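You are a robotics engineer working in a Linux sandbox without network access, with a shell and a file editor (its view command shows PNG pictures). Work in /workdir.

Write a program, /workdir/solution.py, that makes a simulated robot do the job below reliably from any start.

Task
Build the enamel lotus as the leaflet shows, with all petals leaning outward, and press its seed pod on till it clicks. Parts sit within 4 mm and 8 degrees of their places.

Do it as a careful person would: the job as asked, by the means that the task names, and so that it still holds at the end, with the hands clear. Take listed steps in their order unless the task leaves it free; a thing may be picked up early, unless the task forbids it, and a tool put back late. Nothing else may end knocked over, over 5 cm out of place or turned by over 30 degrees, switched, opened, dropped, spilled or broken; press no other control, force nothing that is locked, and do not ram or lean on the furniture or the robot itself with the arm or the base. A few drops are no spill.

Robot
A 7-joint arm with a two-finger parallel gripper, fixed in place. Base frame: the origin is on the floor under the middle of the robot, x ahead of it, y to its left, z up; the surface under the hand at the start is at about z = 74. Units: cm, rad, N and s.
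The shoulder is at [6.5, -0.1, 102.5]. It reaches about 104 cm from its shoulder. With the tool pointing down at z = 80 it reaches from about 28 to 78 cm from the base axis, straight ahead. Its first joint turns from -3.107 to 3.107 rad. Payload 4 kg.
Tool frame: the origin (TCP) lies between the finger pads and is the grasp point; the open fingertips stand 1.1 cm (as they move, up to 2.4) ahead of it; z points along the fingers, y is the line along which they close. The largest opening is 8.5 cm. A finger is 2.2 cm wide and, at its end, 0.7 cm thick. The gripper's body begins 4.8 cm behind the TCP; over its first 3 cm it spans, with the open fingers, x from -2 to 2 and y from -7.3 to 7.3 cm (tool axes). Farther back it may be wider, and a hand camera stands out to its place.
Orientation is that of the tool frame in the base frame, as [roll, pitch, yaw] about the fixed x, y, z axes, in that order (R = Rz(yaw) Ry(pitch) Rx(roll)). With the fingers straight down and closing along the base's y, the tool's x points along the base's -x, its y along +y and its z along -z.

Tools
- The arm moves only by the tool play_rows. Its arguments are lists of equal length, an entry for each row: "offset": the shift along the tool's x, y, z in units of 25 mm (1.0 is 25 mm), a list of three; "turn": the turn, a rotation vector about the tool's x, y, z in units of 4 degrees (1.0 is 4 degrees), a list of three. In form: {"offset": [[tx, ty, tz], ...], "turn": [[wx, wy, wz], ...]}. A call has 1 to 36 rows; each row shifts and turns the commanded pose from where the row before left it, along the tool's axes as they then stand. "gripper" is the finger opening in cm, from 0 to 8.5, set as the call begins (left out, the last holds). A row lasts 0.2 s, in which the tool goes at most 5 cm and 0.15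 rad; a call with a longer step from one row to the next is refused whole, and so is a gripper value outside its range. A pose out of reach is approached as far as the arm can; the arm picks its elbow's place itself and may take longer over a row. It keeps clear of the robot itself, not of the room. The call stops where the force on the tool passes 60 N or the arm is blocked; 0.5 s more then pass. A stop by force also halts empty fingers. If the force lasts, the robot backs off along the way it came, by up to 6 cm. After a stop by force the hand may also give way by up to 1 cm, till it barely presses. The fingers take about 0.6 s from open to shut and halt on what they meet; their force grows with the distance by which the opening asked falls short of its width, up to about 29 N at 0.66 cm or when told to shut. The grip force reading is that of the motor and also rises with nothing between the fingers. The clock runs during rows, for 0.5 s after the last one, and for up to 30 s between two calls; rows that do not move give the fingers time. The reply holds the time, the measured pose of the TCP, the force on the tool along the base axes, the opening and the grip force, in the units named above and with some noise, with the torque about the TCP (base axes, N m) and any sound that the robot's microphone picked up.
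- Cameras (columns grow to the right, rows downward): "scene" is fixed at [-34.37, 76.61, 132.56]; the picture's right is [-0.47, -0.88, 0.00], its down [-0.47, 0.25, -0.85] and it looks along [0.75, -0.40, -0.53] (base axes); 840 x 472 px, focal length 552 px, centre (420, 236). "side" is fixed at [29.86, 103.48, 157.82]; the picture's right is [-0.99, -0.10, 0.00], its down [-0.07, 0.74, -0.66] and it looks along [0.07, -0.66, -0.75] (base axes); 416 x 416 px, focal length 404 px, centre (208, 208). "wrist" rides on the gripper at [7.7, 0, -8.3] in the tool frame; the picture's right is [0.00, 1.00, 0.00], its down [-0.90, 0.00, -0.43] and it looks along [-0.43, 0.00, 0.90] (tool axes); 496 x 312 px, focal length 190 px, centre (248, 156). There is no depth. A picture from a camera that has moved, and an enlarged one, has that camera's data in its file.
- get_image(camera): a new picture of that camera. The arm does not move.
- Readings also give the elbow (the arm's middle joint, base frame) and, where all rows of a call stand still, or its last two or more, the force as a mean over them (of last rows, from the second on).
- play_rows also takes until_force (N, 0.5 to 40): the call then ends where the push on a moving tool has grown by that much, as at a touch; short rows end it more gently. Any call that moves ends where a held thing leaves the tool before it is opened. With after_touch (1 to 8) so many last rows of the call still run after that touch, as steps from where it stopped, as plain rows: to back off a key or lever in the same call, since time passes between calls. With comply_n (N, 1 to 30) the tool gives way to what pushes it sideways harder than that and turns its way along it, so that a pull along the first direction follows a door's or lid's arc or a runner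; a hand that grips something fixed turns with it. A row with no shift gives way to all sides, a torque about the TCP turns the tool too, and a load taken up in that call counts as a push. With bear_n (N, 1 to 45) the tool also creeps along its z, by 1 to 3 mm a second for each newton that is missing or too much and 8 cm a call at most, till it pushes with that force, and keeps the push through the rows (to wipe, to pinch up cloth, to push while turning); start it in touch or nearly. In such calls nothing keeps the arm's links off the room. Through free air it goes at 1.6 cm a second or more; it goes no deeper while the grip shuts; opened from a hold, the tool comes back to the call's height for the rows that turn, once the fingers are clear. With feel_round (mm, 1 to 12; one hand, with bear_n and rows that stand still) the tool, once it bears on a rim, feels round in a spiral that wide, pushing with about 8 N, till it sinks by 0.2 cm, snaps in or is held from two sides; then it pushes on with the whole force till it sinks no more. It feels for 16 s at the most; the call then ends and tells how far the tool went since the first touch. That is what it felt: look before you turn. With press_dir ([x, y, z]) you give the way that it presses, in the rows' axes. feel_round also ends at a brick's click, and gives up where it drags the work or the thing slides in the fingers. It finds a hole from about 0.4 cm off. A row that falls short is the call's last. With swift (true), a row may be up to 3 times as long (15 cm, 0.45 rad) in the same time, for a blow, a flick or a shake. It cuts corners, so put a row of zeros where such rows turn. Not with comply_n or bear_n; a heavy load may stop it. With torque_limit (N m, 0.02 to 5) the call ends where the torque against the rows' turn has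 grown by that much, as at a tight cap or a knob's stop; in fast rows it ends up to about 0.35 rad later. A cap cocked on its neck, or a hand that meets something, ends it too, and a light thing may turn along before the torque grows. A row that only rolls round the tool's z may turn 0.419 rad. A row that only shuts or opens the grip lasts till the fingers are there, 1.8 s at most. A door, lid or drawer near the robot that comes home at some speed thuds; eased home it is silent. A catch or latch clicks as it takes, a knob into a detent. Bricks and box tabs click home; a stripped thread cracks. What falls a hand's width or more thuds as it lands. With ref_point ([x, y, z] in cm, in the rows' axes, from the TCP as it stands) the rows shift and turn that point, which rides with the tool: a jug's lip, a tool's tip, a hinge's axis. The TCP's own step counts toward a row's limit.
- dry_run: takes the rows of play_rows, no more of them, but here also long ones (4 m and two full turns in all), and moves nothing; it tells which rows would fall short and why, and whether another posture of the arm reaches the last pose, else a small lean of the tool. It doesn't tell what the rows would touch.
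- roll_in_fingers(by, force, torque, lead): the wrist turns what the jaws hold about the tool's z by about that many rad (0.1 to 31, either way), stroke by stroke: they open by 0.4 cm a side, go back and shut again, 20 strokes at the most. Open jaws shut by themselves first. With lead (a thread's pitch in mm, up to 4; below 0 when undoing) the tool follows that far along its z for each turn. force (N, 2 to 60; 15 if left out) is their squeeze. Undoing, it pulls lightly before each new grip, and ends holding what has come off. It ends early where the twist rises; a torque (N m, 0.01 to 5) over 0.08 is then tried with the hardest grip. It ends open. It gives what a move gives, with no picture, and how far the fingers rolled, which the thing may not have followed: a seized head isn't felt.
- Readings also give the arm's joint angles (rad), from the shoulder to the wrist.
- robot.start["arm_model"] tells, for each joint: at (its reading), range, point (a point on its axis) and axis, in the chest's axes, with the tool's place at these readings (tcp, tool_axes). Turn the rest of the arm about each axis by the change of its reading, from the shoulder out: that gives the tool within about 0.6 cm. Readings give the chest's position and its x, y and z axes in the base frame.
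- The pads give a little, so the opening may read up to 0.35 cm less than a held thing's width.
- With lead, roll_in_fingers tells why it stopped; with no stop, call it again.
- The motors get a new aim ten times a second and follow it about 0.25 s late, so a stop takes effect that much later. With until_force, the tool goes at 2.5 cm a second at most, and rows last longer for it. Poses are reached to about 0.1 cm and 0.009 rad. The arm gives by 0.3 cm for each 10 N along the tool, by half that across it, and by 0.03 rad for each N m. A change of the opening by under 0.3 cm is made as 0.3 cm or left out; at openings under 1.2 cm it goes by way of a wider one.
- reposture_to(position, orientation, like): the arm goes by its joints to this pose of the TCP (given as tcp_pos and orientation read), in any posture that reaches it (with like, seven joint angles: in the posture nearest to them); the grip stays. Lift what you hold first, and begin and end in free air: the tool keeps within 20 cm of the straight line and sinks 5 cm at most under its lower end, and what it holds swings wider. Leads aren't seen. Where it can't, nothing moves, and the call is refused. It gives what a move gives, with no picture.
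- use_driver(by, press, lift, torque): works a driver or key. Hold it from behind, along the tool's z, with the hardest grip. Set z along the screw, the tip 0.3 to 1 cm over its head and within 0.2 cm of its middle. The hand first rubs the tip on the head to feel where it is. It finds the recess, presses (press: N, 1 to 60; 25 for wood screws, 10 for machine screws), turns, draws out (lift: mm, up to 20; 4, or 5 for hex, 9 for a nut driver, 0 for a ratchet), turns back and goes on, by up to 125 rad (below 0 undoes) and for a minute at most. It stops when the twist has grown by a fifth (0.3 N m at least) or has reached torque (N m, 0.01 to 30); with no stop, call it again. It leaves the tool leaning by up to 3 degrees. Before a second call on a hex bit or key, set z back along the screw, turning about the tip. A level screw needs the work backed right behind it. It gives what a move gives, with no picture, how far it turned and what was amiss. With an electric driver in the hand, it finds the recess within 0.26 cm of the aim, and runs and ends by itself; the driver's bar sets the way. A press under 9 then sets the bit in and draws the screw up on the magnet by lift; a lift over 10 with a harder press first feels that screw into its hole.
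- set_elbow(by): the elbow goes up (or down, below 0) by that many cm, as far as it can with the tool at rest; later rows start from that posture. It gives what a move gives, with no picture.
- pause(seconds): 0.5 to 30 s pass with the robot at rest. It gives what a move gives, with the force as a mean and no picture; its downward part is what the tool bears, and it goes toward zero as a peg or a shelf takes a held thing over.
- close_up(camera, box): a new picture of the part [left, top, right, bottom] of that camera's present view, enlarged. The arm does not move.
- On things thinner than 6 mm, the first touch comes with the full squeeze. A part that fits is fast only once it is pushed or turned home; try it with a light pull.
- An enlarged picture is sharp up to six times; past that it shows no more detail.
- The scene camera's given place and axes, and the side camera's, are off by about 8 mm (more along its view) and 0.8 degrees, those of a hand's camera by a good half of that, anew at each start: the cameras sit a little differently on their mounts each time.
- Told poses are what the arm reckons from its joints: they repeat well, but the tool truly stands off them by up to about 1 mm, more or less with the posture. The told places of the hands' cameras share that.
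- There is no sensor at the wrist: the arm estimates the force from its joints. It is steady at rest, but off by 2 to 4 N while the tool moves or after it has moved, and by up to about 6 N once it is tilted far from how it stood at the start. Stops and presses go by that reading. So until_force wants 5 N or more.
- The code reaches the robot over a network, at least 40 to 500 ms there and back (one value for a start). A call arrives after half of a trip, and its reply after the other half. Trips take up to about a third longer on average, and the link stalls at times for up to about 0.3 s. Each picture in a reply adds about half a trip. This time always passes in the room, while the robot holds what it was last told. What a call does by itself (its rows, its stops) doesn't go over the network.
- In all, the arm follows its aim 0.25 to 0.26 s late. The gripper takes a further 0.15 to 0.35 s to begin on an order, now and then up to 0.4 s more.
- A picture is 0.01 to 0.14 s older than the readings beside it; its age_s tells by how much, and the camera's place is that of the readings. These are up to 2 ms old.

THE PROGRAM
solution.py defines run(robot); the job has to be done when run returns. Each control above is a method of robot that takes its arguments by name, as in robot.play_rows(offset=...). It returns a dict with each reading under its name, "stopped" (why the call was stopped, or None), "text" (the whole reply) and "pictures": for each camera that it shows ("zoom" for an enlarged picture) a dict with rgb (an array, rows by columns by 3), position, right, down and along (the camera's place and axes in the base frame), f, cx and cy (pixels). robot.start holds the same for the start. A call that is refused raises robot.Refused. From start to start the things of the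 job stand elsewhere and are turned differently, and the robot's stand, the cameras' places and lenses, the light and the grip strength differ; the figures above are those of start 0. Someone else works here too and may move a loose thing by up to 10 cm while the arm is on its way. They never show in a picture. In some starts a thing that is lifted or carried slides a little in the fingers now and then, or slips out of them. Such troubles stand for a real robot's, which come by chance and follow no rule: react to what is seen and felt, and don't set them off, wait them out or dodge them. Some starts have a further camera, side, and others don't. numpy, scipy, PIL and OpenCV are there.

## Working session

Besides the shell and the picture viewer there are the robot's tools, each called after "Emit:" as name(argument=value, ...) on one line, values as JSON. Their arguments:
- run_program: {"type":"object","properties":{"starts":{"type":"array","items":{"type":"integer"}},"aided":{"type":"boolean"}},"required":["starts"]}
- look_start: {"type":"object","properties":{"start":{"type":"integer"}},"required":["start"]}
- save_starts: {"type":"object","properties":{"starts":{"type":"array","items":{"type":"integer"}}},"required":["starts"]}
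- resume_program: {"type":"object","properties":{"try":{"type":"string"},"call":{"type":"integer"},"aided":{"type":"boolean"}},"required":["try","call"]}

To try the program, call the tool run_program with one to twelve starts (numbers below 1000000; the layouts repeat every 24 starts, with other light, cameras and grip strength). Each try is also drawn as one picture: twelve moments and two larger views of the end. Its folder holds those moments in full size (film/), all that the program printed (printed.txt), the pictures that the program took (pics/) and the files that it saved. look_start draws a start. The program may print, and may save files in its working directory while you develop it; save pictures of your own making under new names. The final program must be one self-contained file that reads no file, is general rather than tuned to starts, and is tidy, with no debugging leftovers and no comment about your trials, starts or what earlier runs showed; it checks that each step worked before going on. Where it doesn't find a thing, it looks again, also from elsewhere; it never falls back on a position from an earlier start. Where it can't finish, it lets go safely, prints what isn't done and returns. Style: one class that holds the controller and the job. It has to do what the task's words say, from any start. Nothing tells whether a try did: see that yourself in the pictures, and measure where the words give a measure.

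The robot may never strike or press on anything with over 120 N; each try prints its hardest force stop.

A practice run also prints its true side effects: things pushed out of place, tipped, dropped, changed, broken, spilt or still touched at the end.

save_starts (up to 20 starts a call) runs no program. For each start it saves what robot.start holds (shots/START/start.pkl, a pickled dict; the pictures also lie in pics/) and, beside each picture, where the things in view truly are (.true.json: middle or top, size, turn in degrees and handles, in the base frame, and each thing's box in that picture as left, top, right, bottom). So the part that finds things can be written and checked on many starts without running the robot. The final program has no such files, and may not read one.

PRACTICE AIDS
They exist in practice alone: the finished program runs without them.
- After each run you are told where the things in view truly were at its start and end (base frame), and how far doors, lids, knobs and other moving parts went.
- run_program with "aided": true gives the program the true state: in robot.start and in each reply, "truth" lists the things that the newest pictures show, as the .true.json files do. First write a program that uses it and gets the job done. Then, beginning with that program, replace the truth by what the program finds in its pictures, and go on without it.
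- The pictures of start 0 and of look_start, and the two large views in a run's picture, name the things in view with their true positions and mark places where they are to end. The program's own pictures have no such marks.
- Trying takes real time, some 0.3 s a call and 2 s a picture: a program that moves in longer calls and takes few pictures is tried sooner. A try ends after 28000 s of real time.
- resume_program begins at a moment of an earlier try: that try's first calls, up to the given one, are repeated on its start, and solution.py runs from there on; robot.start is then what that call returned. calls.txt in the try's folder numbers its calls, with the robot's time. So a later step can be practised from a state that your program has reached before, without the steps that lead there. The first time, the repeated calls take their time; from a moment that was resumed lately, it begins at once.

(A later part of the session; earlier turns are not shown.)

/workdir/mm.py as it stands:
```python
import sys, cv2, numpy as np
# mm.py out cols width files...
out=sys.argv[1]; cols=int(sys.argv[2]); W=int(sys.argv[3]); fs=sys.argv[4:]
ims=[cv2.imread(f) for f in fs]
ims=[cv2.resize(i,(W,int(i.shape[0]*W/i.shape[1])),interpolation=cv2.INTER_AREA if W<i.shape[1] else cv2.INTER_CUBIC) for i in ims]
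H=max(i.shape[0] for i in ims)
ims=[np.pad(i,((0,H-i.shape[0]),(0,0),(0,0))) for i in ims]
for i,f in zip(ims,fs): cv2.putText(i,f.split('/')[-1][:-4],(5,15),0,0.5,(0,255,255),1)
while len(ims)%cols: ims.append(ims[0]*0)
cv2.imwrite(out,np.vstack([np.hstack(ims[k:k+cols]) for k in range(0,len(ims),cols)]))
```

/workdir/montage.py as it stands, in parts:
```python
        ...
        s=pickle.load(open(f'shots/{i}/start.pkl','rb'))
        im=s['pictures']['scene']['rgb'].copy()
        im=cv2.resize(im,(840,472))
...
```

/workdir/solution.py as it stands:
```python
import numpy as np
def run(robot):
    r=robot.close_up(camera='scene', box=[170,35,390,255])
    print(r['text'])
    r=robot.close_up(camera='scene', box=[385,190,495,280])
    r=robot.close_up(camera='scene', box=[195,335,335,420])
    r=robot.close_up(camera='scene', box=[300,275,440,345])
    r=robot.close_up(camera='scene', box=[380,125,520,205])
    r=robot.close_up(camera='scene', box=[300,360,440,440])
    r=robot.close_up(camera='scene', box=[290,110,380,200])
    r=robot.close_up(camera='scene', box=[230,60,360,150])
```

View /workdir/v/a.png

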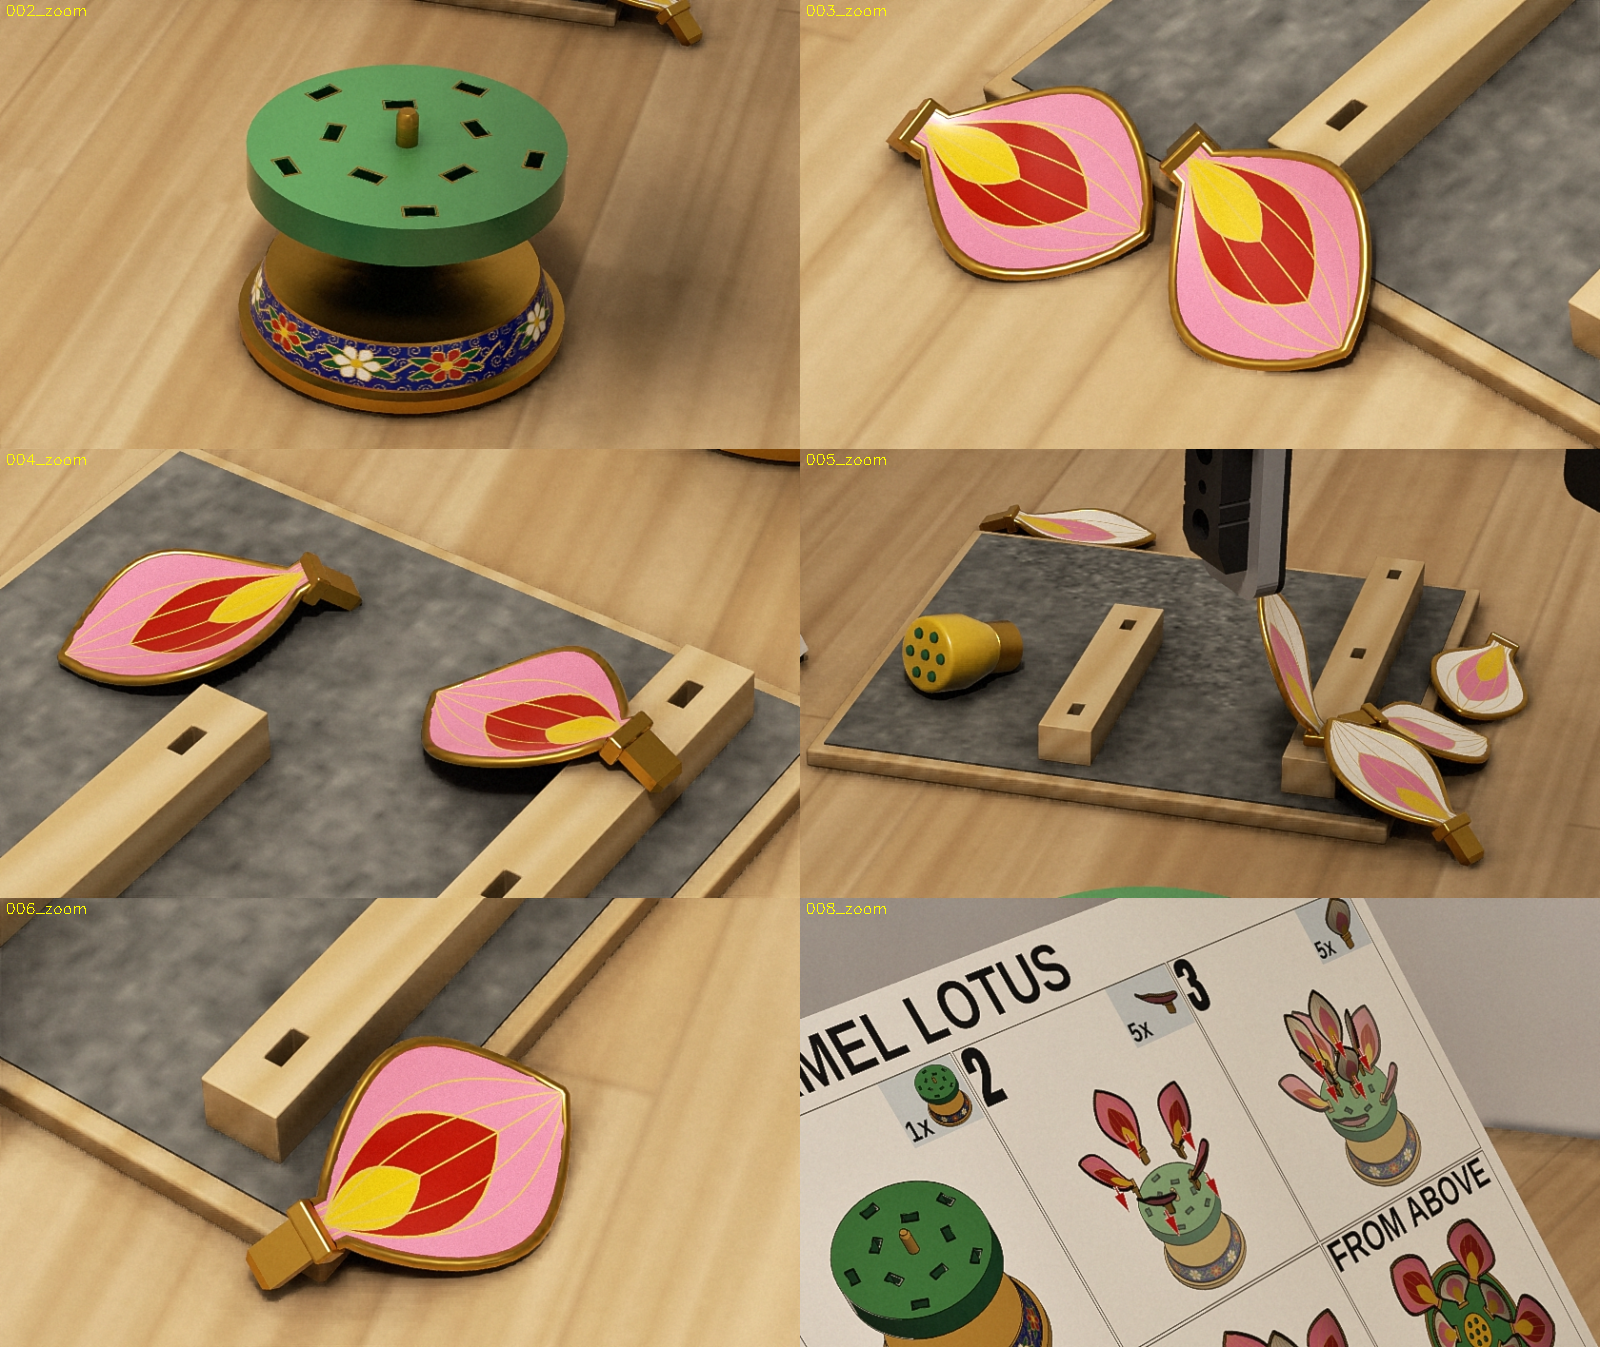

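```bash
cd /workdir; mkdir -p dev; cat > dev/base.py <<'E'
import numpy as np, pickle, time
from scipy.spatial.transform import Rotation as Rot

def rotv(v): return Rot.from_rotvec(v).as_matrix()
def logr(R): return Rot.from_matrix(R).as_rotvec()
def unit(v):
    v=np.asarray(v,float); return v/np.linalg.norm(v)
def pose(R=np.eye(3),p=(0,0,0)):
    T=np.eye(4); T[:3,:3]=R; T[:3,3]=p; return T
def inv(T): return pose(T[:3,:3].T,-T[:3,:3].T@T[:3,3])
def tool_of(r): return pose(Rot.from_euler('xyz',r['orientation']).as_matrix(), r['tcp_pos'])
def cam_of(p):
    R=Rot.from_matrix(np.array([p['right'],p['down'],p['along']]).T).as_matrix()
    return pose(R,p['position'])

class Arm:
    def __init__(s,start):
        m=start['arm_model']; s.q0=np.array(m['at']); s.lim=np.array(m['range'])
        s.pt=np.array(m['point'])+start['chest position']; s.ax=np.array([unit(a) for a in m['axis']])
        s.T0=pose(Rot.from_matrix(np.array(m['tool_axes']).T).as_matrix(), np.array(m['tcp'])+start['chest position'])
    def fk(s,q):
        R=np.eye(3); t=np.zeros(3); P=[];A=[]
        for i in range(7):
            P.append(R@s.pt[i]+t); A.append(R@s.ax[i])
            r=rotv(s.ax[i]*(q[i]-s.q0[i]))
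            t=t+R@(s.pt[i]-r@s.pt[i]); R=R@r
        return pose(R,t)@s.T0, np.array(P), np.array(A)
    def ik(s,T,q):
        q=np.array(q,float)
        for it in range(80):
            F,P,A=s.fk(q)
            e=np.r_[T[:3,3]-F[:3,3],30*logr(T[:3,:3]@F[:3,:3].T)]
            if np.linalg.norm(e)<.02: return q
            J=np.vstack([np.cross(A,F[:3,3]-P).T,30*A.T])
            dq=J.T@np.linalg.solve(J@J.T+4*np.eye(6),e)
            dq*=min(1,.4/np.abs(dq).max())
            q=np.clip(q+dq,s.lim[:,0]+.05,s.lim[:,1]-.05)
        return None
CAM=pose(np.array([[0,1,0],[-.9030,0,-.4296],[-.4296,0,.9030]]).T,[7.65,0,-8.3])
CAM[:3,:3]=Rot.from_matrix(CAM[:3,:3]).as_matrix()
class Dev:
    def __init__(s,robot):
        s.robot=robot; s.r=robot.start; s.arm=Arm(robot.start); s.log=[]
    @property
    def T(s): return tool_of(s.r)
    def rows(s,T,step=4.,ang=.12,**kw):
        T0=s.T; rv=logr(T0[:3,:3].T@T[:3,:3]); d=T[:3,3]-T0[:3,3]
        n=int(max(1,np.ceil(np.linalg.norm(d)/step),np.ceil(np.linalg.norm(rv)/ang)))
        off=[(( T0[:3,:3]@rotv(rv*i/n)).T@d/n/2.5).tolist() for i in range(n)]
        tn=[(rv/n/np.radians(4)).tolist()]*n
        for k in range(0,n,36):
            s.r=s.robot.play_rows(offset=off[k:k+36],turn=tn[k:k+36],**kw)
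        return s.r
    def grip(s,w,n=5):
        s.r=s.robot.play_rows(offset=[[0,0,0]]*n,turn=[[0,0,0]]*n,gripper=w); return s.r
    def best_q(s,T):
        az=np.arctan2(T[1,3],T[0,3]-6); best=None
        for q7 in (-2,0,2):
          for q5 in (0,):
            q=s.arm.ik(T,[az,.5,0,1.4,q5,1.2,q7])
            if q is None: continue
            c=np.abs(q[2])+.2*np.abs(q[6])
            if best is None or c<best[0]: best=(c,q)
        return None if best is None else best[1]
    def repost(s,T,q=None):
        if q is None: q=s.best_q(T)
        if q is None: return False
        try:
            s.r=s.robot.reposture_to(position=T[:3,3].tolist(),orientation=Rot.from_matrix(T[:3,:3]).as_euler('xyz').tolist(),like=list(map(float,q)))
        except s.robot.Refused as e:
            print('refused',e); return False
        return True
    def zoom(s,point,half,tag='',cam='wrist'):
        C=s.T@CAM; p=inv(C)@np.r_[point,1]; u=248+189.5*p[0]/p[2]; v=156+189.5*p[1]/p[2]
        h=max(26,189.5*half/p[2]); w=h*496/312
        u=np.clip(u,w,496-w); v=np.clip(v,h,312-h)
        r=s.robot.close_up(camera='wrist',box=[int(u-w),int(v-h),int(u+w),int(v+h)])
        pic=r['pictures']['zoom']; pic=dict(pic); pic['tag']=tag; pic['tool']=s.T; pic['grip']=s.r['grip_width']; pic['keys']=list(r.keys()); pic['truth']=r.get('truth')
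        s.log.append(pic); return pic
    def save(s,name='log.pkl'): pickle.dump(s.log,open(name,'wb'))
def view_pose(target,dist,az,el_tilt,roll_az):
    """tool pose: camera looks at target from azimuth az, el_tilt off vertical"""
    d=-np.array([np.sin(el_tilt)*np.cos(az),np.sin(el_tilt)*np.sin(az),np.cos(el_tilt)])
    dn=np.array([np.cos(roll_az),np.sin(roll_az),0]); dn=unit(dn-d*(dn@d))
    C=pose(np.array([np.cross(dn,d),dn,d]).T,np.array(target)-dist*d)
    return C@inv(CAM)
E
cat > dev/e1.py <<'E'
def run(robot):
    d=Dev(robot)
    t=time.time()
    T=d.T; T[2,3]+=2
    r=d.rows(T); print(r.keys(), list(r['pictures']), r['text'], time.time()-t)
    r=robot.get_image(camera='wrist'); print(r.keys(), r['text'], time.time()-t)
    print(inv(d.T)@cam_of(r['pictures']['wrist']))
    c=np.array([38.8,32.6,81.5])
    for az,tilt,roll in [(220,0,40),(220,25,40),(130,25,-50),(310,25,130),(40,10,220),(180,45,0),(260,45,80)]:
        T=view_pose(c,22,np.radians(az),np.radians(tilt),np.radians(roll))
        ok=d.repost(T)
        print(az,tilt,roll,ok,T[:3,3].round(2),d.r['tcp_pos'],np.round(logr(T[:3,:3].T@d.T[:3,:3]),4),d.r['joint angles'],d.r['time_s'],time.time()-t)
        if ok:
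            p=d.zoom(c,6,'stand')
            print(p['keys'],p['rgb'].shape,p['f'],p['cx'],p['cy'],(inv(d.T)@cam_of(p))[:3].round(4).tolist())
    r=robot.get_image(camera='wrist')
    print(d.r['text'])
    d.save()
E
cat dev/base.py dev/e1.py > solution.py
```

```text
(no output)
```

Emit:
run_program(starts=[0], aided=true)

```text
start 0: the program ran to its end; ended at 48 s after 17 calls; force stops 0; side effects: none; picture: runs/004_start0/film.png
truly, at the start (base frame, cm): lotus stand middle [38.8, 32.6, 78.5], turned 101.0 degrees; large petal middle [11.4, 58.5, 74.8], turned -51.0 degrees; large petal middle [33.6, 54.7, 75.2], turned 83.0 degrees; large petal middle [24.3, 48.7, 76.0], turned 20.0 degrees; large petal middle [21.9, 68.0, 75.0], turned -135.0 degrees; large petal middle [27.5, 73.0, 74.5], turned -126.0 degrees; small petal middle [60.0, 13.8, 79.1], turned 46.0 degrees; small petal middle [55.2, 11.5, 75.8], turned 15.0 degrees; small petal middle [64.3, 1.0, 74.7], turned 89.0 degrees; small petal middle [59.5, 7.9, 75.6], turned 11.0 degrees; small petal middle [87.0, 9.1, 74.5], turned -133.0 degrees; seed pod middle [73.4, 21.4, 76.4], turned -140.0 degrees; large petal board middle [26.6, 56.8, 75.2], turned -60.0 degrees
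truly, at the end (base frame, cm): lotus stand middle [38.8, 32.6, 78.5], turned 101.0 degrees; large petal middle [11.4, 58.5, 74.8], turned -51.0 degrees; large petal middle [33.6, 54.7, 75.2], turned 83.0 degrees; large petal middle [24.3, 48.7, 76.0], turned 20.0 degrees; large petal middle [21.9, 68.0, 75.0], turned -135.0 degrees; large petal middle [27.5, 73.0, 74.5], turned -126.0 degrees; small petal middle [60.0, 13.8, 79.1], turned 46.0 degrees; small petal middle [55.2, 11.5, 75.8], turned 15.0 degrees; small petal middle [64.3, 1.0, 74.7], turned 89.0 degrees; small petal middle [59.5, 7.9, 75.6], turned 11.0 degrees; small petal middle [87.0, 9.1, 74.5], turned -133.0 degrees; seed pod middle [73.4, 21.4, 76.4], turned -140.0 degrees; large petal board middle [26.6, 56.8, 75.2], turned -60.0 degrees; small petal board middle [71.3, 13.1, 75.2], turned -44.0 degrees; lotus leaflet middle [75.5, 48.3, 87.3], turned -54.0 degrees
ed', 'text', '3.02 times; it has an f, cx and cy of its own', 'truth', 'pictures'] (312, 496, 3) 573.2 248.0 157.5 [[-0.0017, -0.9028, -0.4302, 7.638], [1.0, -0.0008, -0.0023, 0.0029], [0.0017, -0.4302, 0.9027, -8.2868]]
130 25 -50 True [37.7  33.91 93.08] [37.74, 33.86, 93.06] [ 0.0036  0.0013 -0.0021] [0.862, 0.476, 0.079, 1.623, -0.052, 1.047, 1.504] 13.9 5.594861268997192
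['stopped', 'text', '3.00 times; it has an f, cx and cy of its own', 'truth', 'pictures'] (312, 496, 3) 568.6 248.0 159.0 [[-0.0016, -0.9022, -0.4314, 7.6968], [1.0, -0.001, -0.0016, 0.0502], [0.001, -0.4314, 0.9022, -8.3113]]
310 25 130 True [39.9  31.29 93.08] [39.9, 31.33, 93.05] [-0.0006 -0.0037 -0.0057] [0.714, 0.473, -0.049, 1.63, 0.03, 1.038, -1.639] 24.0 9.057683229446411
['stopped', 'text', '3.00 times; it has an f, cx and cy of its own', 'truth', 'pictures'] (312, 496, 3) 568.6 249.5 159.0 [[-0.0098, -0.903, -0.4295, 7.6835], [1.0, -0.0092, -0.0036, 0.032], [-0.0007, -0.4295, 0.9031, -8.2893]]
40 10 220 True [37.77 31.74 93.13] [37.79, 31.71, 93.17] [0.0008 0.0025 0.003 ] [0.806, 0.293, 0.009, 1.957, 0.038, 0.621, -0.131] 29.4 11.16163444519043
['stopped', 'text', '3.02 times; it has an f, cx and cy of its own', 'truth', 'pictures'] (312, 496, 3) 573.2 251.0 157.5 [[-0.0005, -0.9024, -0.431, 7.7242], [1.0, -0.0006, -0.0, -0.0105], [-0.0002, -0.431, 0.9024, -8.2688]]
180 45 0 True [33.23 32.6  91.8 ] [33.27, 32.65, 91.78] [0.0021 0.0013 0.0015] [1.148, 0.33, 0.077, 1.984, 0.428, 0.712, 1.752] 35.9 13.553460121154785
['stopped', 'text', '3.01 times; it has an f, cx and cy of its own', 'truth', 'pictures'] (312, 496, 3) 569.7 249.5 157.5 [[-0.0006, -0.9028, -0.4301, 7.6452], [1.0, 0.0003, -0.0019, 0.0109], [0.0019, -0.4301, 0.9028, -8.2838]]
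260 45 80 True [37.83 27.12 91.8 ] [37.77, 27.11, 91.76] [ 0.0002 -0.0027  0.0016] [0.49, 0.286, -0.023, 2.058, -0.45, 0.623, -1.915] 47.6 17.41444993019104
['stopped', 'text', '3.02 times; it has an f, cx and cy of its own', 'truth', 'pictures'] (312, 496, 3) 573.2 251.0 157.5 [[-0.0005, -0.9035, -0.4286, 7.635], [1.0, 0.0002, -0.0017, -0.038], [0.0016, -0.4286, 0.9035, -8.3013]]
time_s: 47.6
tcp_pos: [37.77, 27.11, 91.76]
orientation: [-3.142, 0.344, -1.747]
contact_force: [-1.1, -0.9, 0.3]
moment: [0.12, 0.01, 0.0]
grip_width: 8.53
grip_force: 0.0
joint angles: [0.49, 0.286, -0.023, 2.058, -0.45, 0.623, -1.915]
elbow: [16.7, 5.1, 142.81]
chest position: [0.01, 0.02, 102.48]
chest axes: [[1.0, 0.0, 0.0], [0.0, 1.0, 0.0], [0.0, 0.0, 1.0]]
```

```bash
cd /workdir; head -c 2500 runs/004_start0/printed.txt; ls runs/004_start0 runs/004_start0/pics; python3 mm.py v/a.png 3 496 runs/004_start0/pics/*zoom.png runs/004_start0/pics/0[01][1-9]_wrist.png
```

```text
dict_keys(['stopped', 'text', 'time_s', 'tcp_pos', 'orientation', 'contact_force', 'moment', 'grip_width', 'grip_force', 'joint angles', 'elbow', "joints allow a turn about the tool's z of", 'chest position', 'chest axes', 'truth', 'pictures']) [] time_s: 1.3
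tcp_pos: [16.25, 39.77, 109.32]
orientation: [3.142, -0.002, -3.14]
contact_force: [0.9, 0.2, -0.9]
moment: [0.03, 0.26, -0.02]
grip_width: 8.53
grip_force: 0.0
joint angles: [1.314, 0.236, 0.002, 1.436, -0.002, 1.471, 1.829]
elbow: [9.01, 9.31, 143.39]
joints allow a turn about the tool's z of: [5.061, -1.222]
chest position: [0.01, 0.02, 102.48]
chest axes: [[1.0, 0.0, 0.0], [0.0, 1.0, 0.0], [0.0, 0.0, 1.0]] 0.4476613998413086
dict_keys(['stopped', 'text', 'taken', 'truth', 'pictures']) taken 0.8967440128326416
[[-1.29693332e-03 -9.02212357e-01 -4.31290135e-01  7.63652323e+00]
 [ 9.99998581e-01 -7.06406154e-04 -1.52937214e-03  2.87653002e-02]
 [ 1.07515244e-03 -4.31291507e-01  9.02211993e-01 -8.27475592e+00]
 [ 0.00000000e+00  0.00000000e+00  0.00000000e+00  1.00000000e+00]]
220 0 40 True [41.36 34.75 92.72] [41.37, 34.73, 92.73] [-0.001  -0.0001 -0.0013] [0.653, 0.902, -0.26, 0.953, 0.134, 1.745, 2.974] 5.6 2.262483596801758
['stopped', 'text', '3.01 times; it has an f, cx and cy of its own', 'truth', 'pictures'] (312, 496, 3) 569.7 249.5 157.5 [[-0.0001, -0.9025, -0.4307, 7.6245], [1.0, 0.0002, -0.0007, -0.0027], [0.0007, -0.4307, 0.9025, -8.2996]]
220 25 40 True [37.49 31.5  93.08] [37.44, 31.47, 93.1] [ 0.0016 -0.0007 -0.0035] [0.593, 0.459, -0.276, 1.676, 0.143, 1.033, 2.927] 8.7 3.7241568565368652
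['stopped', 'text', '3.02 times; it has an f, cx and cy of its own', 'truth', 'pictures'] (312, 496, 3) 573.2 248.0 157.5 [[-0.0017, -0.9028, -0.4302, 7.638], [1.0, -0.0008, -0.0023, 0.0029], [0.0017, -0.4302, 0.9027, -8.2868]]
130 25 -50 True [37.7  33.91 93.08] [37.74, 33.86, 93.06] [ 0.0036  0.0013 -0.0021] [0.862, 0.476, 0.079, 1.623, -0.052, 1.047, 1.504] 13.9 5.594861268997192
['stopped', 'text', '3.00 times; it has an f, cx and cy of its own', 'truth', 'pictures'] (312, 496, 3) 568.6 248.0 159.0 [[-0.0016, -0.9022, -0.4314, 7.6968], [1.0, -0.001, -0.0016, 0.0502], [0.001, -0.4314, 0.9022, -8.3113]]
310 25 130 True [39.9  31.29 93.08] [39.9, 31.33, 93.05] [-0.0006 -0.0037 -0.0057] [0.714, 0.473, -0.049, 1.63, 0.03, 1.038, -1.639] 24.0 9.057683229446411
['stopped', 'text', '3.00 times; it has an f, cx and cy of its own', 'truth', 'pictures'] (312, 496, 3) 568.6 249.5 159.0 [[-0.0098, -0.903, -0.runs/004_start0:
calls.txt
film
film.png
log.pkl
pics
printed.txt
solution.py

runs/004_start0/pics:
000_scene.json
000_scene.png
000_side.json
000_side.png
000_wrist.json
000_wrist.png
002_wrist.json
002_wrist.png
005_zoom.json
005_zoom.png
007_zoom.json
007_zoom.png
010_zoom.json
010_zoom.png
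013_zoom.json
013_zoom.png
016_zoom.json
016_zoom.png
019_zoom.json
019_zoom.png
022_zoom.json
022_zoom.png
023_wrist.json
023_wrist.png
```

View /workdir/v/a.png

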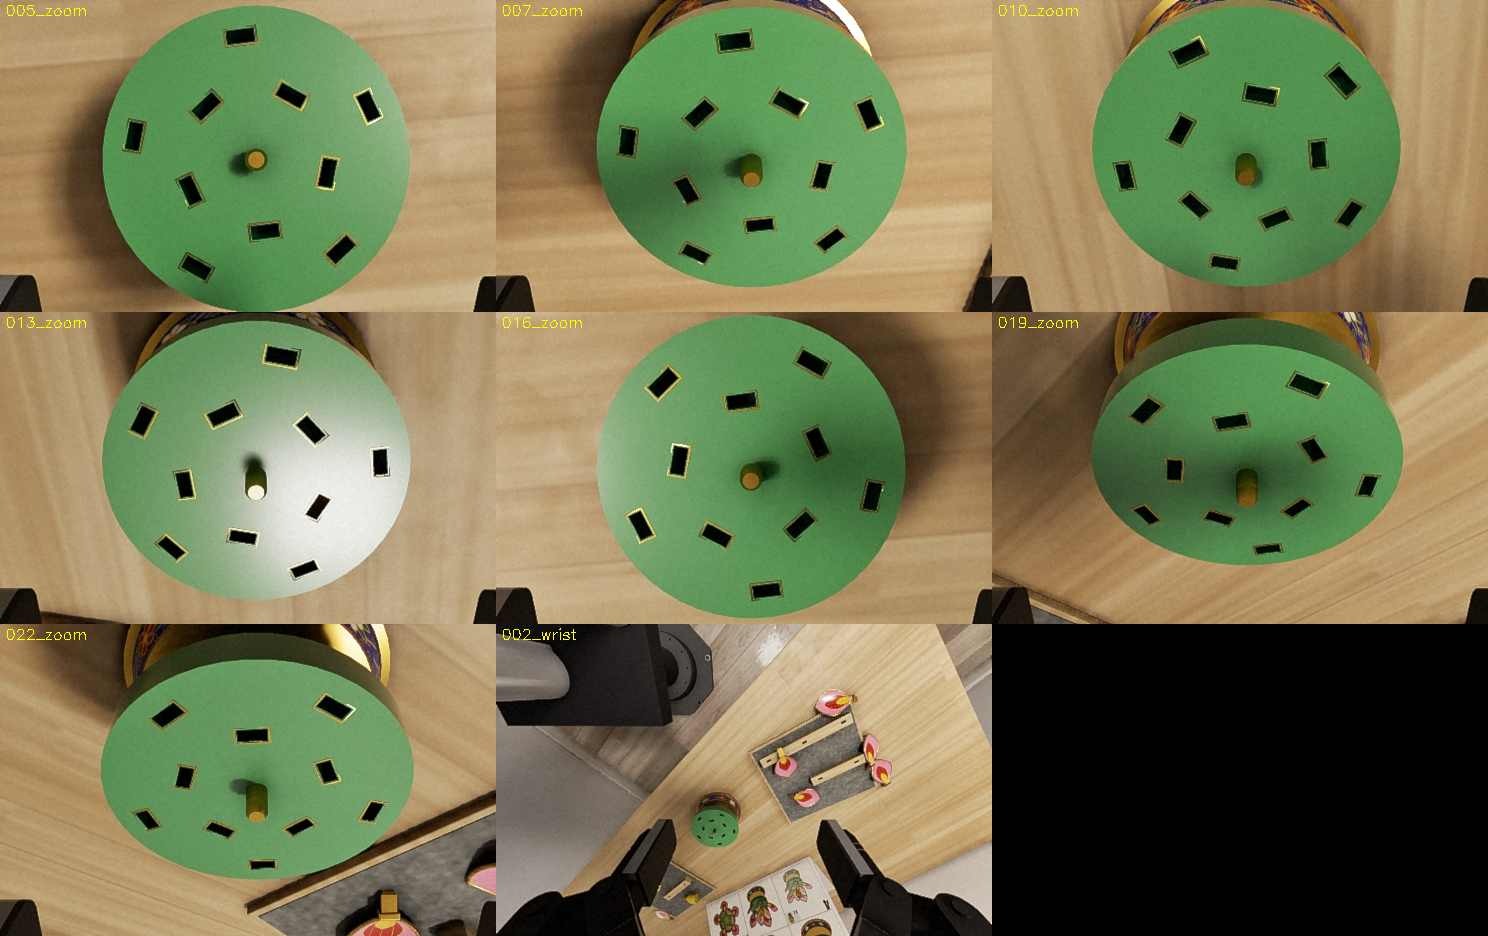

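```bash
cd /workdir; cat > dev/e2.py <<'E'
def run(robot):
    d=Dev(robot)
    def views(c,lst,dist,half,tag):
        c=np.array(c)
        for az,tilt in lst:
            T=view_pose(c,dist,np.radians(az),np.radians(tilt),np.radians(az+180))
            U=d.T.copy(); 
            if U[2,3]<92:
                U[2,3]=92; d.rows(U)
            V=T.copy(); V[2,3]=max(V[2,3],93)
            if d.best_q(T) is None or not d.repost(V):
                print('skip',tag,az,tilt); continue
            d.rows(T); d.r=robot.pause(seconds=1)
            d.zoom(c,half,tag)
    views([38.8,32.6,81.5],[(220,0),(220,30),(130,30),(310,30),(40,20),(180,45),(260,45),(130,45)],22,6,'stand')
    views([38.8,32.6,80],[(220,75)],24,7,'standside')
    ring=[(a,35) for a in (140,200,260,320,20,80)]
    views([33.6,54.7,75.5],[(220,0)]+ring+[(173,70),(263,70),(353,70),(83,65),(218,60)],20,4.6,'L')
    views([24.3,48.7,76.3],[(220,0),(200,35),(110,35),(290,35),(200,70),(110,70),(290,65)],20,4.6,'L2')
    views([64.3,1.0,74.7],[(180,0),(180,35),(240,35),(300,30),(120,35),(179,70),(269,70),(225,60)],20,4.6,'S')
    views([60,13.8,79.3],[(180,0),(136,40),(226,40),(316,30),(136,70),(226,70),(46,40),(180,60)],23,4.8,'S2')
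    views([73.4,21.4,76.4],[(180,5),(180,35),(240,35),(130,35),(220,65),(130,60),(270,45)],20,3.5,'pod')
    views([26.6,56.8,75.5],[(220,5),(150,30),(290,30)],30,14,'board')
    T=view_pose([38.8,32.6,75],40,np.radians(220),0,np.radians(40)); d.rows(pose(d.T[:3,:3],d.T[:3,3]+[0,0,3])); d.repost(T)
    d.save()
E
cat dev/base.py dev/e2.py > solution.py
```

```text
(no output)
```

Emit:
run_program(starts=[0])

```text
start 0: the program ran to its end; ended at 501 s after 220 calls; force stops 0; side effects: none; picture: runs/005_start0/film.png
truly, at the start (base frame, cm): lotus stand middle [38.8, 32.6, 78.5], turned 101.0 degrees; large petal middle [11.4, 58.5, 74.8], turned -51.0 degrees; large petal middle [33.6, 54.7, 75.2], turned 83.0 degrees; large petal middle [24.3, 48.7, 76.0], turned 20.0 degrees; large petal middle [21.9, 68.0, 75.0], turned -135.0 degrees; large petal middle [27.5, 73.0, 74.5], turned -126.0 degrees; small petal middle [60.0, 13.8, 79.1], turned 46.0 degrees; small petal middle [55.2, 11.5, 75.8], turned 15.0 degrees; small petal middle [64.3, 1.0, 74.7], turned 89.0 degrees; small petal middle [59.5, 7.9, 75.6], turned 11.0 degrees; small petal middle [87.0, 9.1, 74.5], turned -133.0 degrees; seed pod middle [73.4, 21.4, 76.4], turned -140.0 degrees; large petal board middle [26.6, 56.8, 75.2], turned -60.0 degrees
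truly, at the end (base frame, cm): lotus stand middle [38.8, 32.6, 78.5], turned 101.0 degrees; large petal middle [11.4, 58.5, 74.8], turned -51.0 degrees; large petal middle [33.6, 54.7, 75.2], turned 83.0 degrees; large petal middle [24.3, 48.7, 76.0], turned 20.0 degrees; large petal middle [21.9, 68.0, 75.0], turned -135.0 degrees; large petal middle [27.5, 73.0, 74.5], turned -126.0 degrees; small petal middle [60.0, 13.8, 79.1], turned 46.0 degrees; small petal middle [55.2, 11.5, 75.8], turned 15.0 degrees; small petal middle [64.3, 1.0, 74.7], turned 89.0 degrees; small petal middle [59.5, 7.9, 75.6], turned 11.0 degrees; small petal middle [87.0, 9.1, 74.5], turned -133.0 degrees; seed pod middle [73.4, 21.4, 76.4], turned -140.0 degrees; large petal board middle [26.6, 56.8, 75.2], turned -60.0 degrees
skip standside 220 75
skip L 220 0
skip L 353 70
skip L 83 65
refused it found no way there; nothing moved
skip L2 200 70
skip L2 110 70
skip S 180 0
skip S2 180 0
skip pod 180 5
skip board 220 5
```

```bash
cd /workdir; cat > dev/show.py <<'E'
import pickle,sys,cv2,numpy as np
L=pickle.load(open(sys.argv[1],'rb')); tags=sys.argv[2].split(','); cols=int(sys.argv[3]) if len(sys.argv)>3 else 3
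ims=[]
for i,p in enumerate(L):
    if p['tag'] in tags or tags==['all']:
        im=cv2.resize(p['rgb'][...,::-1],(496,312)).copy(); cv2.putText(im,f"{i} {p['tag']}",(5,15),0,.5,(255,255,0),1); ims.append(im)
while len(ims)%cols: ims.append(ims[0]*0)
cv2.imwrite('v/a.png',np.vstack([np.hstack(ims[k:k+cols]) for k in range(0,len(ims),cols)]))
E
python3 dev/show.py runs/005_start0/log.pkl L,L2 3; cp v/a.png v/b.png;  python3 dev/show.py runs/005_start0/log.pkl S,S2 3
```

```text
(no output)
```

View /workdir/v/b.png

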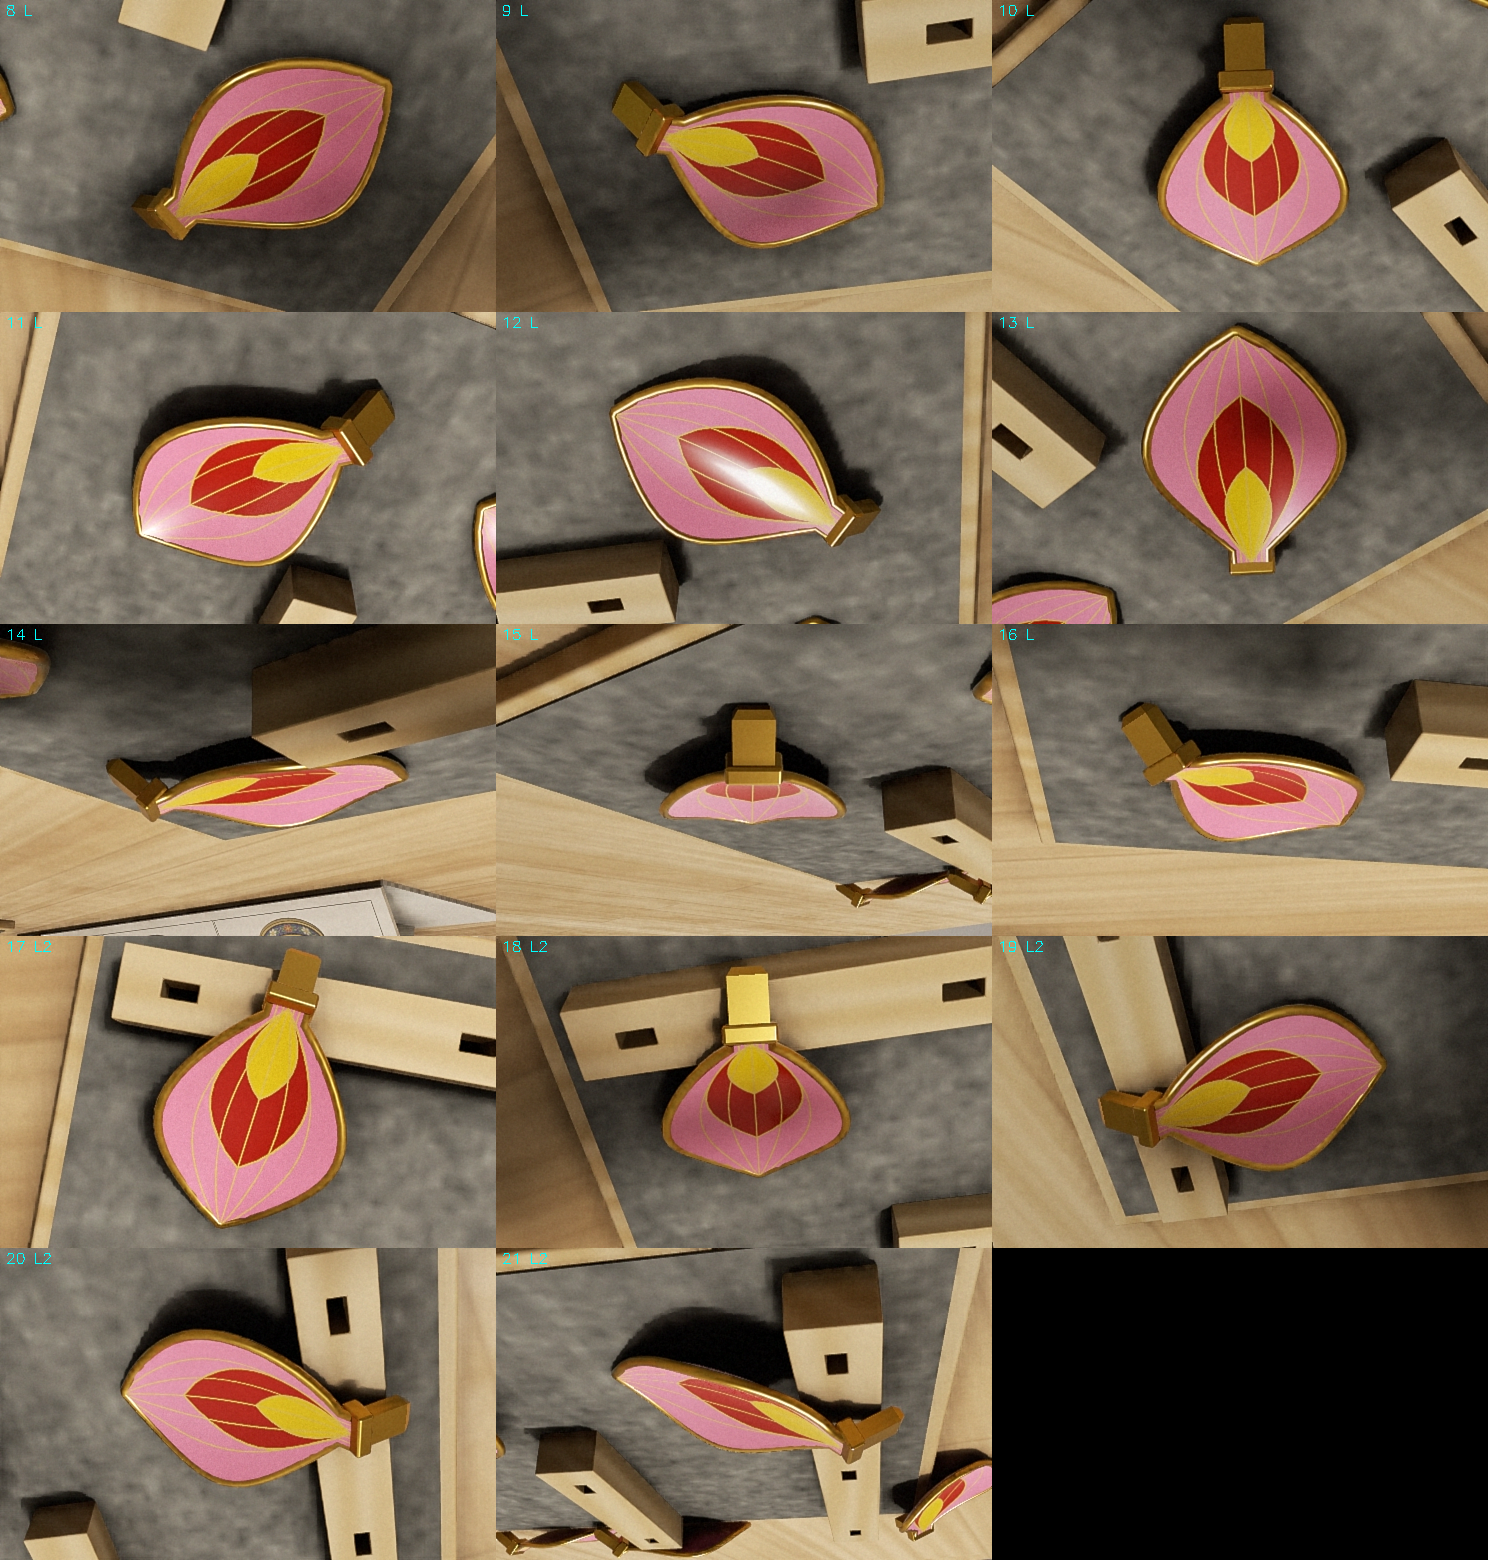

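View /workdir/v/a.png

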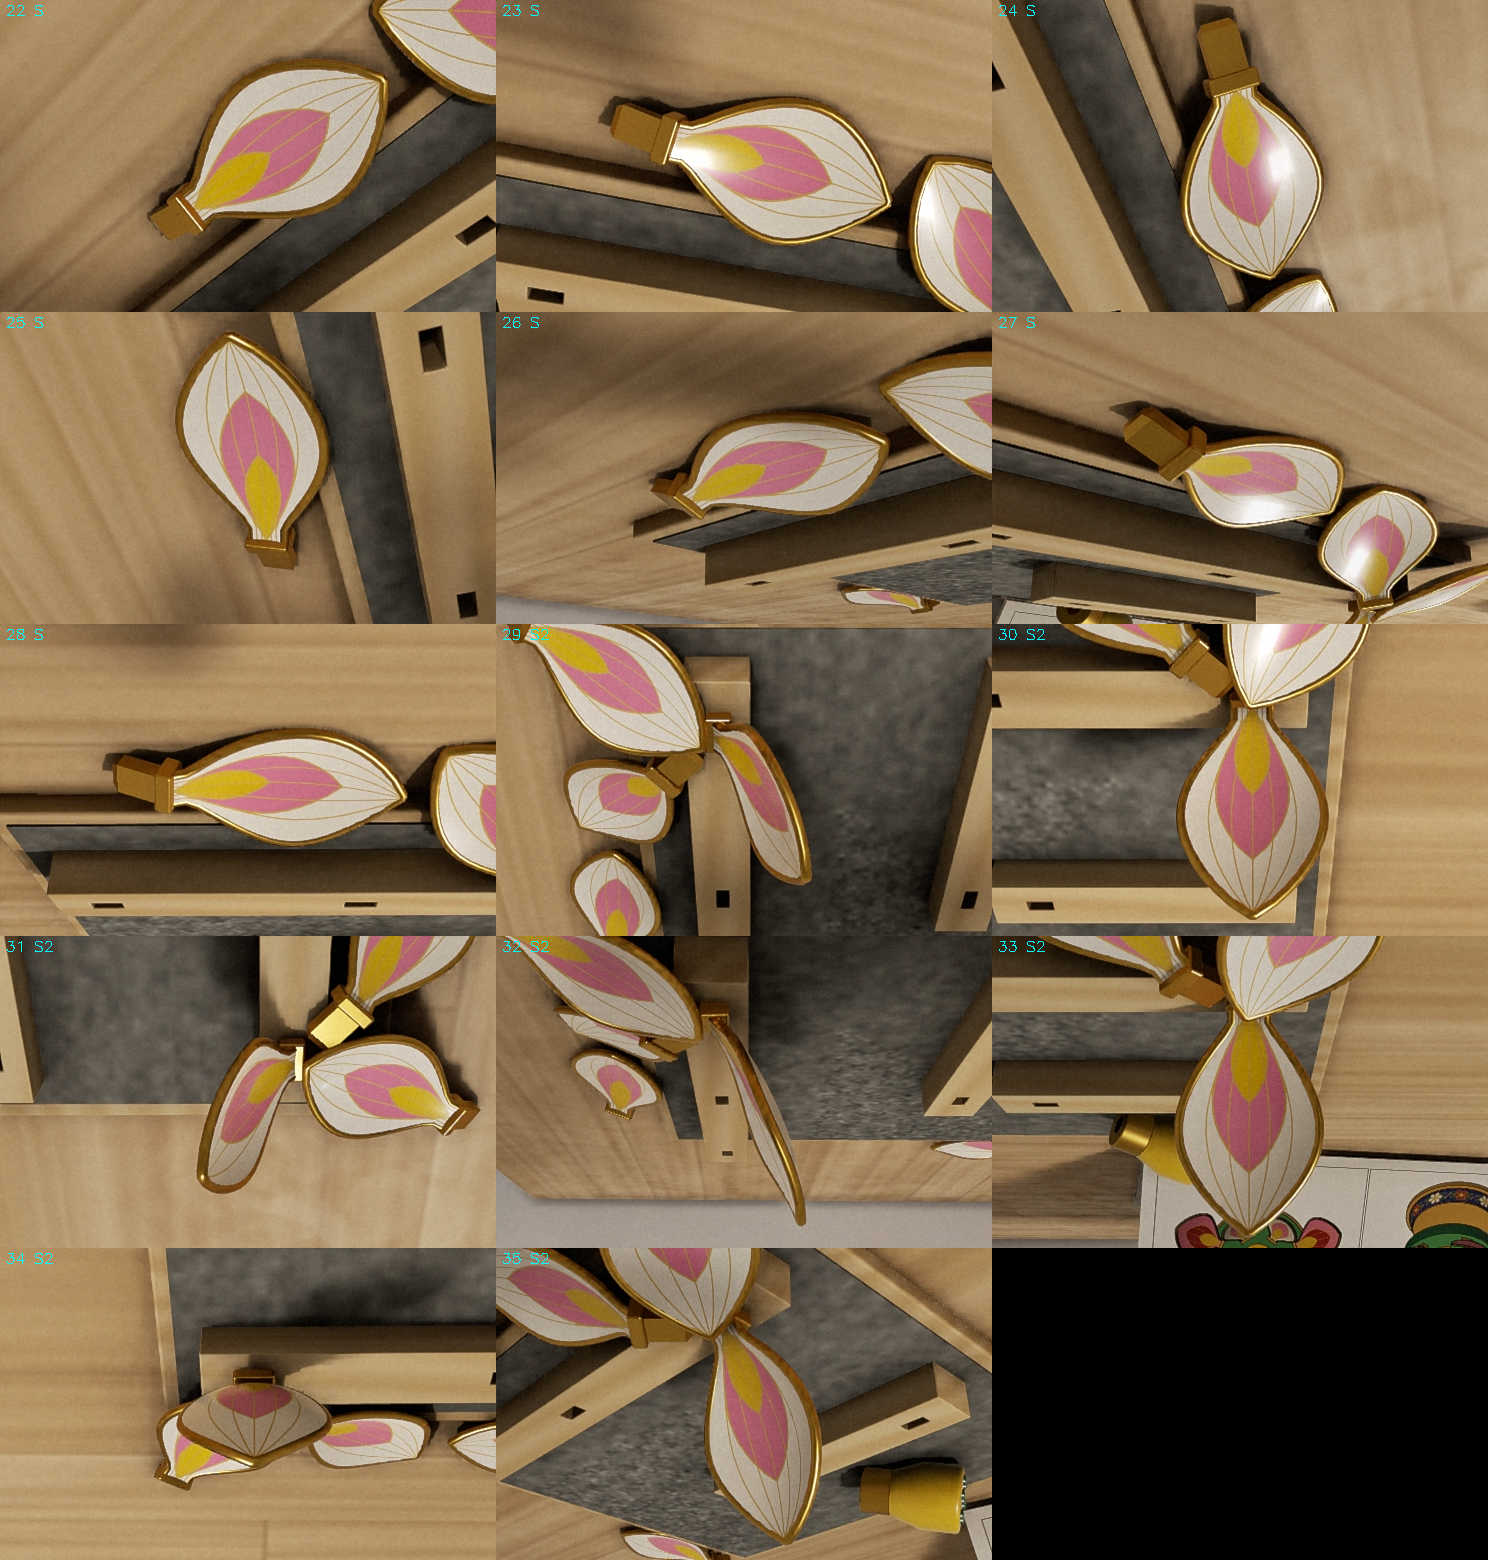

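```bash
cd /workdir; cat > dev/cal.py <<'E'
import sys; sys.path.insert(0,'dev')
from base import *
import cv2
from scipy.optimize import least_squares
L=pickle.load(open('runs/005_start0/log.pkl','rb'))
X=np.mean([inv(p['tool'])@cam_of(p) for p in L],0); print(X.round(4), np.std([inv(p['tool'])@cam_of(p) for p in L],0).round(4))
S=[p for p in L if p['tag']=='stand']
def proj(C,p,P):
    Q=(P-C[:3,3])@C[:3,:3]; return Q[:,:2]/Q[:,2:]*p['f']+[p['cx']-.5,p['cy']-.5]
def slots(x):
    cx,cy,z,yaw,r1,r2=x
    a=yaw+np.arange(10)*np.pi/5; r=np.where(np.arange(10)%2==0,r1,r2)
    return np.c_[cx+r*np.cos(a),cy+r*np.sin(a),np.full(10,z)]
obs=[]
for p in S:
    g=p['rgb'].astype(np.float32).max(2); g=cv2.resize(g,None,fx=4,fy=4,interpolation=cv2.INTER_CUBIC)
    m=(g<55).astype(np.uint8); n,lab,st,cen=cv2.connectedComponentsWithStats(m)
    c=np.array([(cen[i]+.5)/4-.5 for i in range(1,n) if 1500<st[i,4]<9000])
    obs.append(c)
best=None
for yaw in np.radians(np.arange(0,72,2)):
    P=slots([38.8,32.6,81.5,yaw,4.75,2.75])
    e=sum(np.minimum(20,np.linalg.norm(proj(cam_of(p),p,P)[:,None]-o[None],axis=2).min(1)).sum() for p,o in zip(S,obs))
    if best is None or e<best[0]: best=(e,yaw)
print(best[0],np.degrees(best[1]))
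x=np.r_[38.8,32.6,81.5,best[1],4.75,2.75,np.zeros(6),0,0]
def res(x,full=False):
    D=pose(rotv(x[6:9]),x[9:12]); out=[]
    for p,o in zip(S,obs):
        q=dict(p); q['f']=p['f']*(1+x[12]*FREE)
        u=proj(cam_of(p)@D,q,slots(x[:6])); d=u[:,None]-o[None]; k=np.linalg.norm(d,axis=2).argmin(1); out.append(d[np.arange(10),k])
    return np.array(out) if full else np.r_[np.array(out).ravel(),x[12:]*.01]
for FREE in (1,0):
    r=least_squares(res,x,loss='soft_l1',f_scale=.5); print(r.x.round(4),np.degrees(r.x[3]),np.degrees(r.x[6:9]))
    e=res(r.x,True); print(np.sqrt((e**2).mean(1)).round(2).tolist(), e.mean(1).round(2).tolist())
np.save('dev/D0.npy',pose(rotv(r.x[6:9]),r.x[9:12]))
E
python3 dev/cal.py; python3 dev/show.py runs/005_start0/log.pkl pod,board 3
```

```text
[[-8.0000e-04 -9.0290e-01 -4.2990e-01  7.6680e+00]
 [ 1.0000e+00 -4.0000e-04 -1.0000e-03  3.6000e-03]
 [ 7.0000e-04 -4.2990e-01  9.0290e-01 -8.2885e+00]
 [ 0.0000e+00  0.0000e+00  0.0000e+00  1.0000e+00]] [[0.0007 0.0004 0.0009 0.0281]
 [0.     0.0007 0.0009 0.0414]
 [0.001  0.0009 0.0004 0.0222]
 [0.     0.     0.     0.    ]]
667.5834747330687 12.000000000000002
[ 3.87867e+01  3.26463e+01  8.18284e+01  1.98700e-01  5.03090e+00
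  2.95200e+00 -6.20000e-03 -3.50000e-03 -1.90000e-03 -1.23900e-01
 -2.24800e-01 -1.52020e+00  2.80000e-03  0.00000e+00] 11.382545519341235 [-0.35251676 -0.20086897 -0.10856246]
[[0.27, 0.12], [0.67, 0.23], [0.59, 0.15], [0.52, 0.15], [0.37, 0.28], [0.39, 0.18], [0.21, 0.15], [0.28, 0.32]] [[-0.27, -0.11], [-0.67, 0.2], [0.58, 0.13], [0.5, 0.13], [-0.31, -0.09], [0.38, 0.1], [0.13, -0.12], [-0.27, -0.31]]
[ 3.87866e+01  3.26463e+01  8.18293e+01  1.98700e-01  5.03140e+00
  2.95230e+00 -6.10000e-03 -3.50000e-03 -1.90000e-03 -1.23500e-01
 -2.22400e-01 -1.45870e+00  0.00000e+00  0.00000e+00] 11.38206279582502 [-0.34751108 -0.20235688 -0.10810581]
[[0.27, 0.12], [0.67, 0.22], [0.59, 0.15], [0.52, 0.15], [0.36, 0.28], [0.39, 0.18], [0.21, 0.15], [0.28, 0.32]] [[-0.27, -0.11], [-0.67, 0.2], [0.58, 0.13], [0.5, 0.13], [-0.31, -0.09], [0.38, 0.1], [0.13, -0.11], [-0.27, -0.3]]
```

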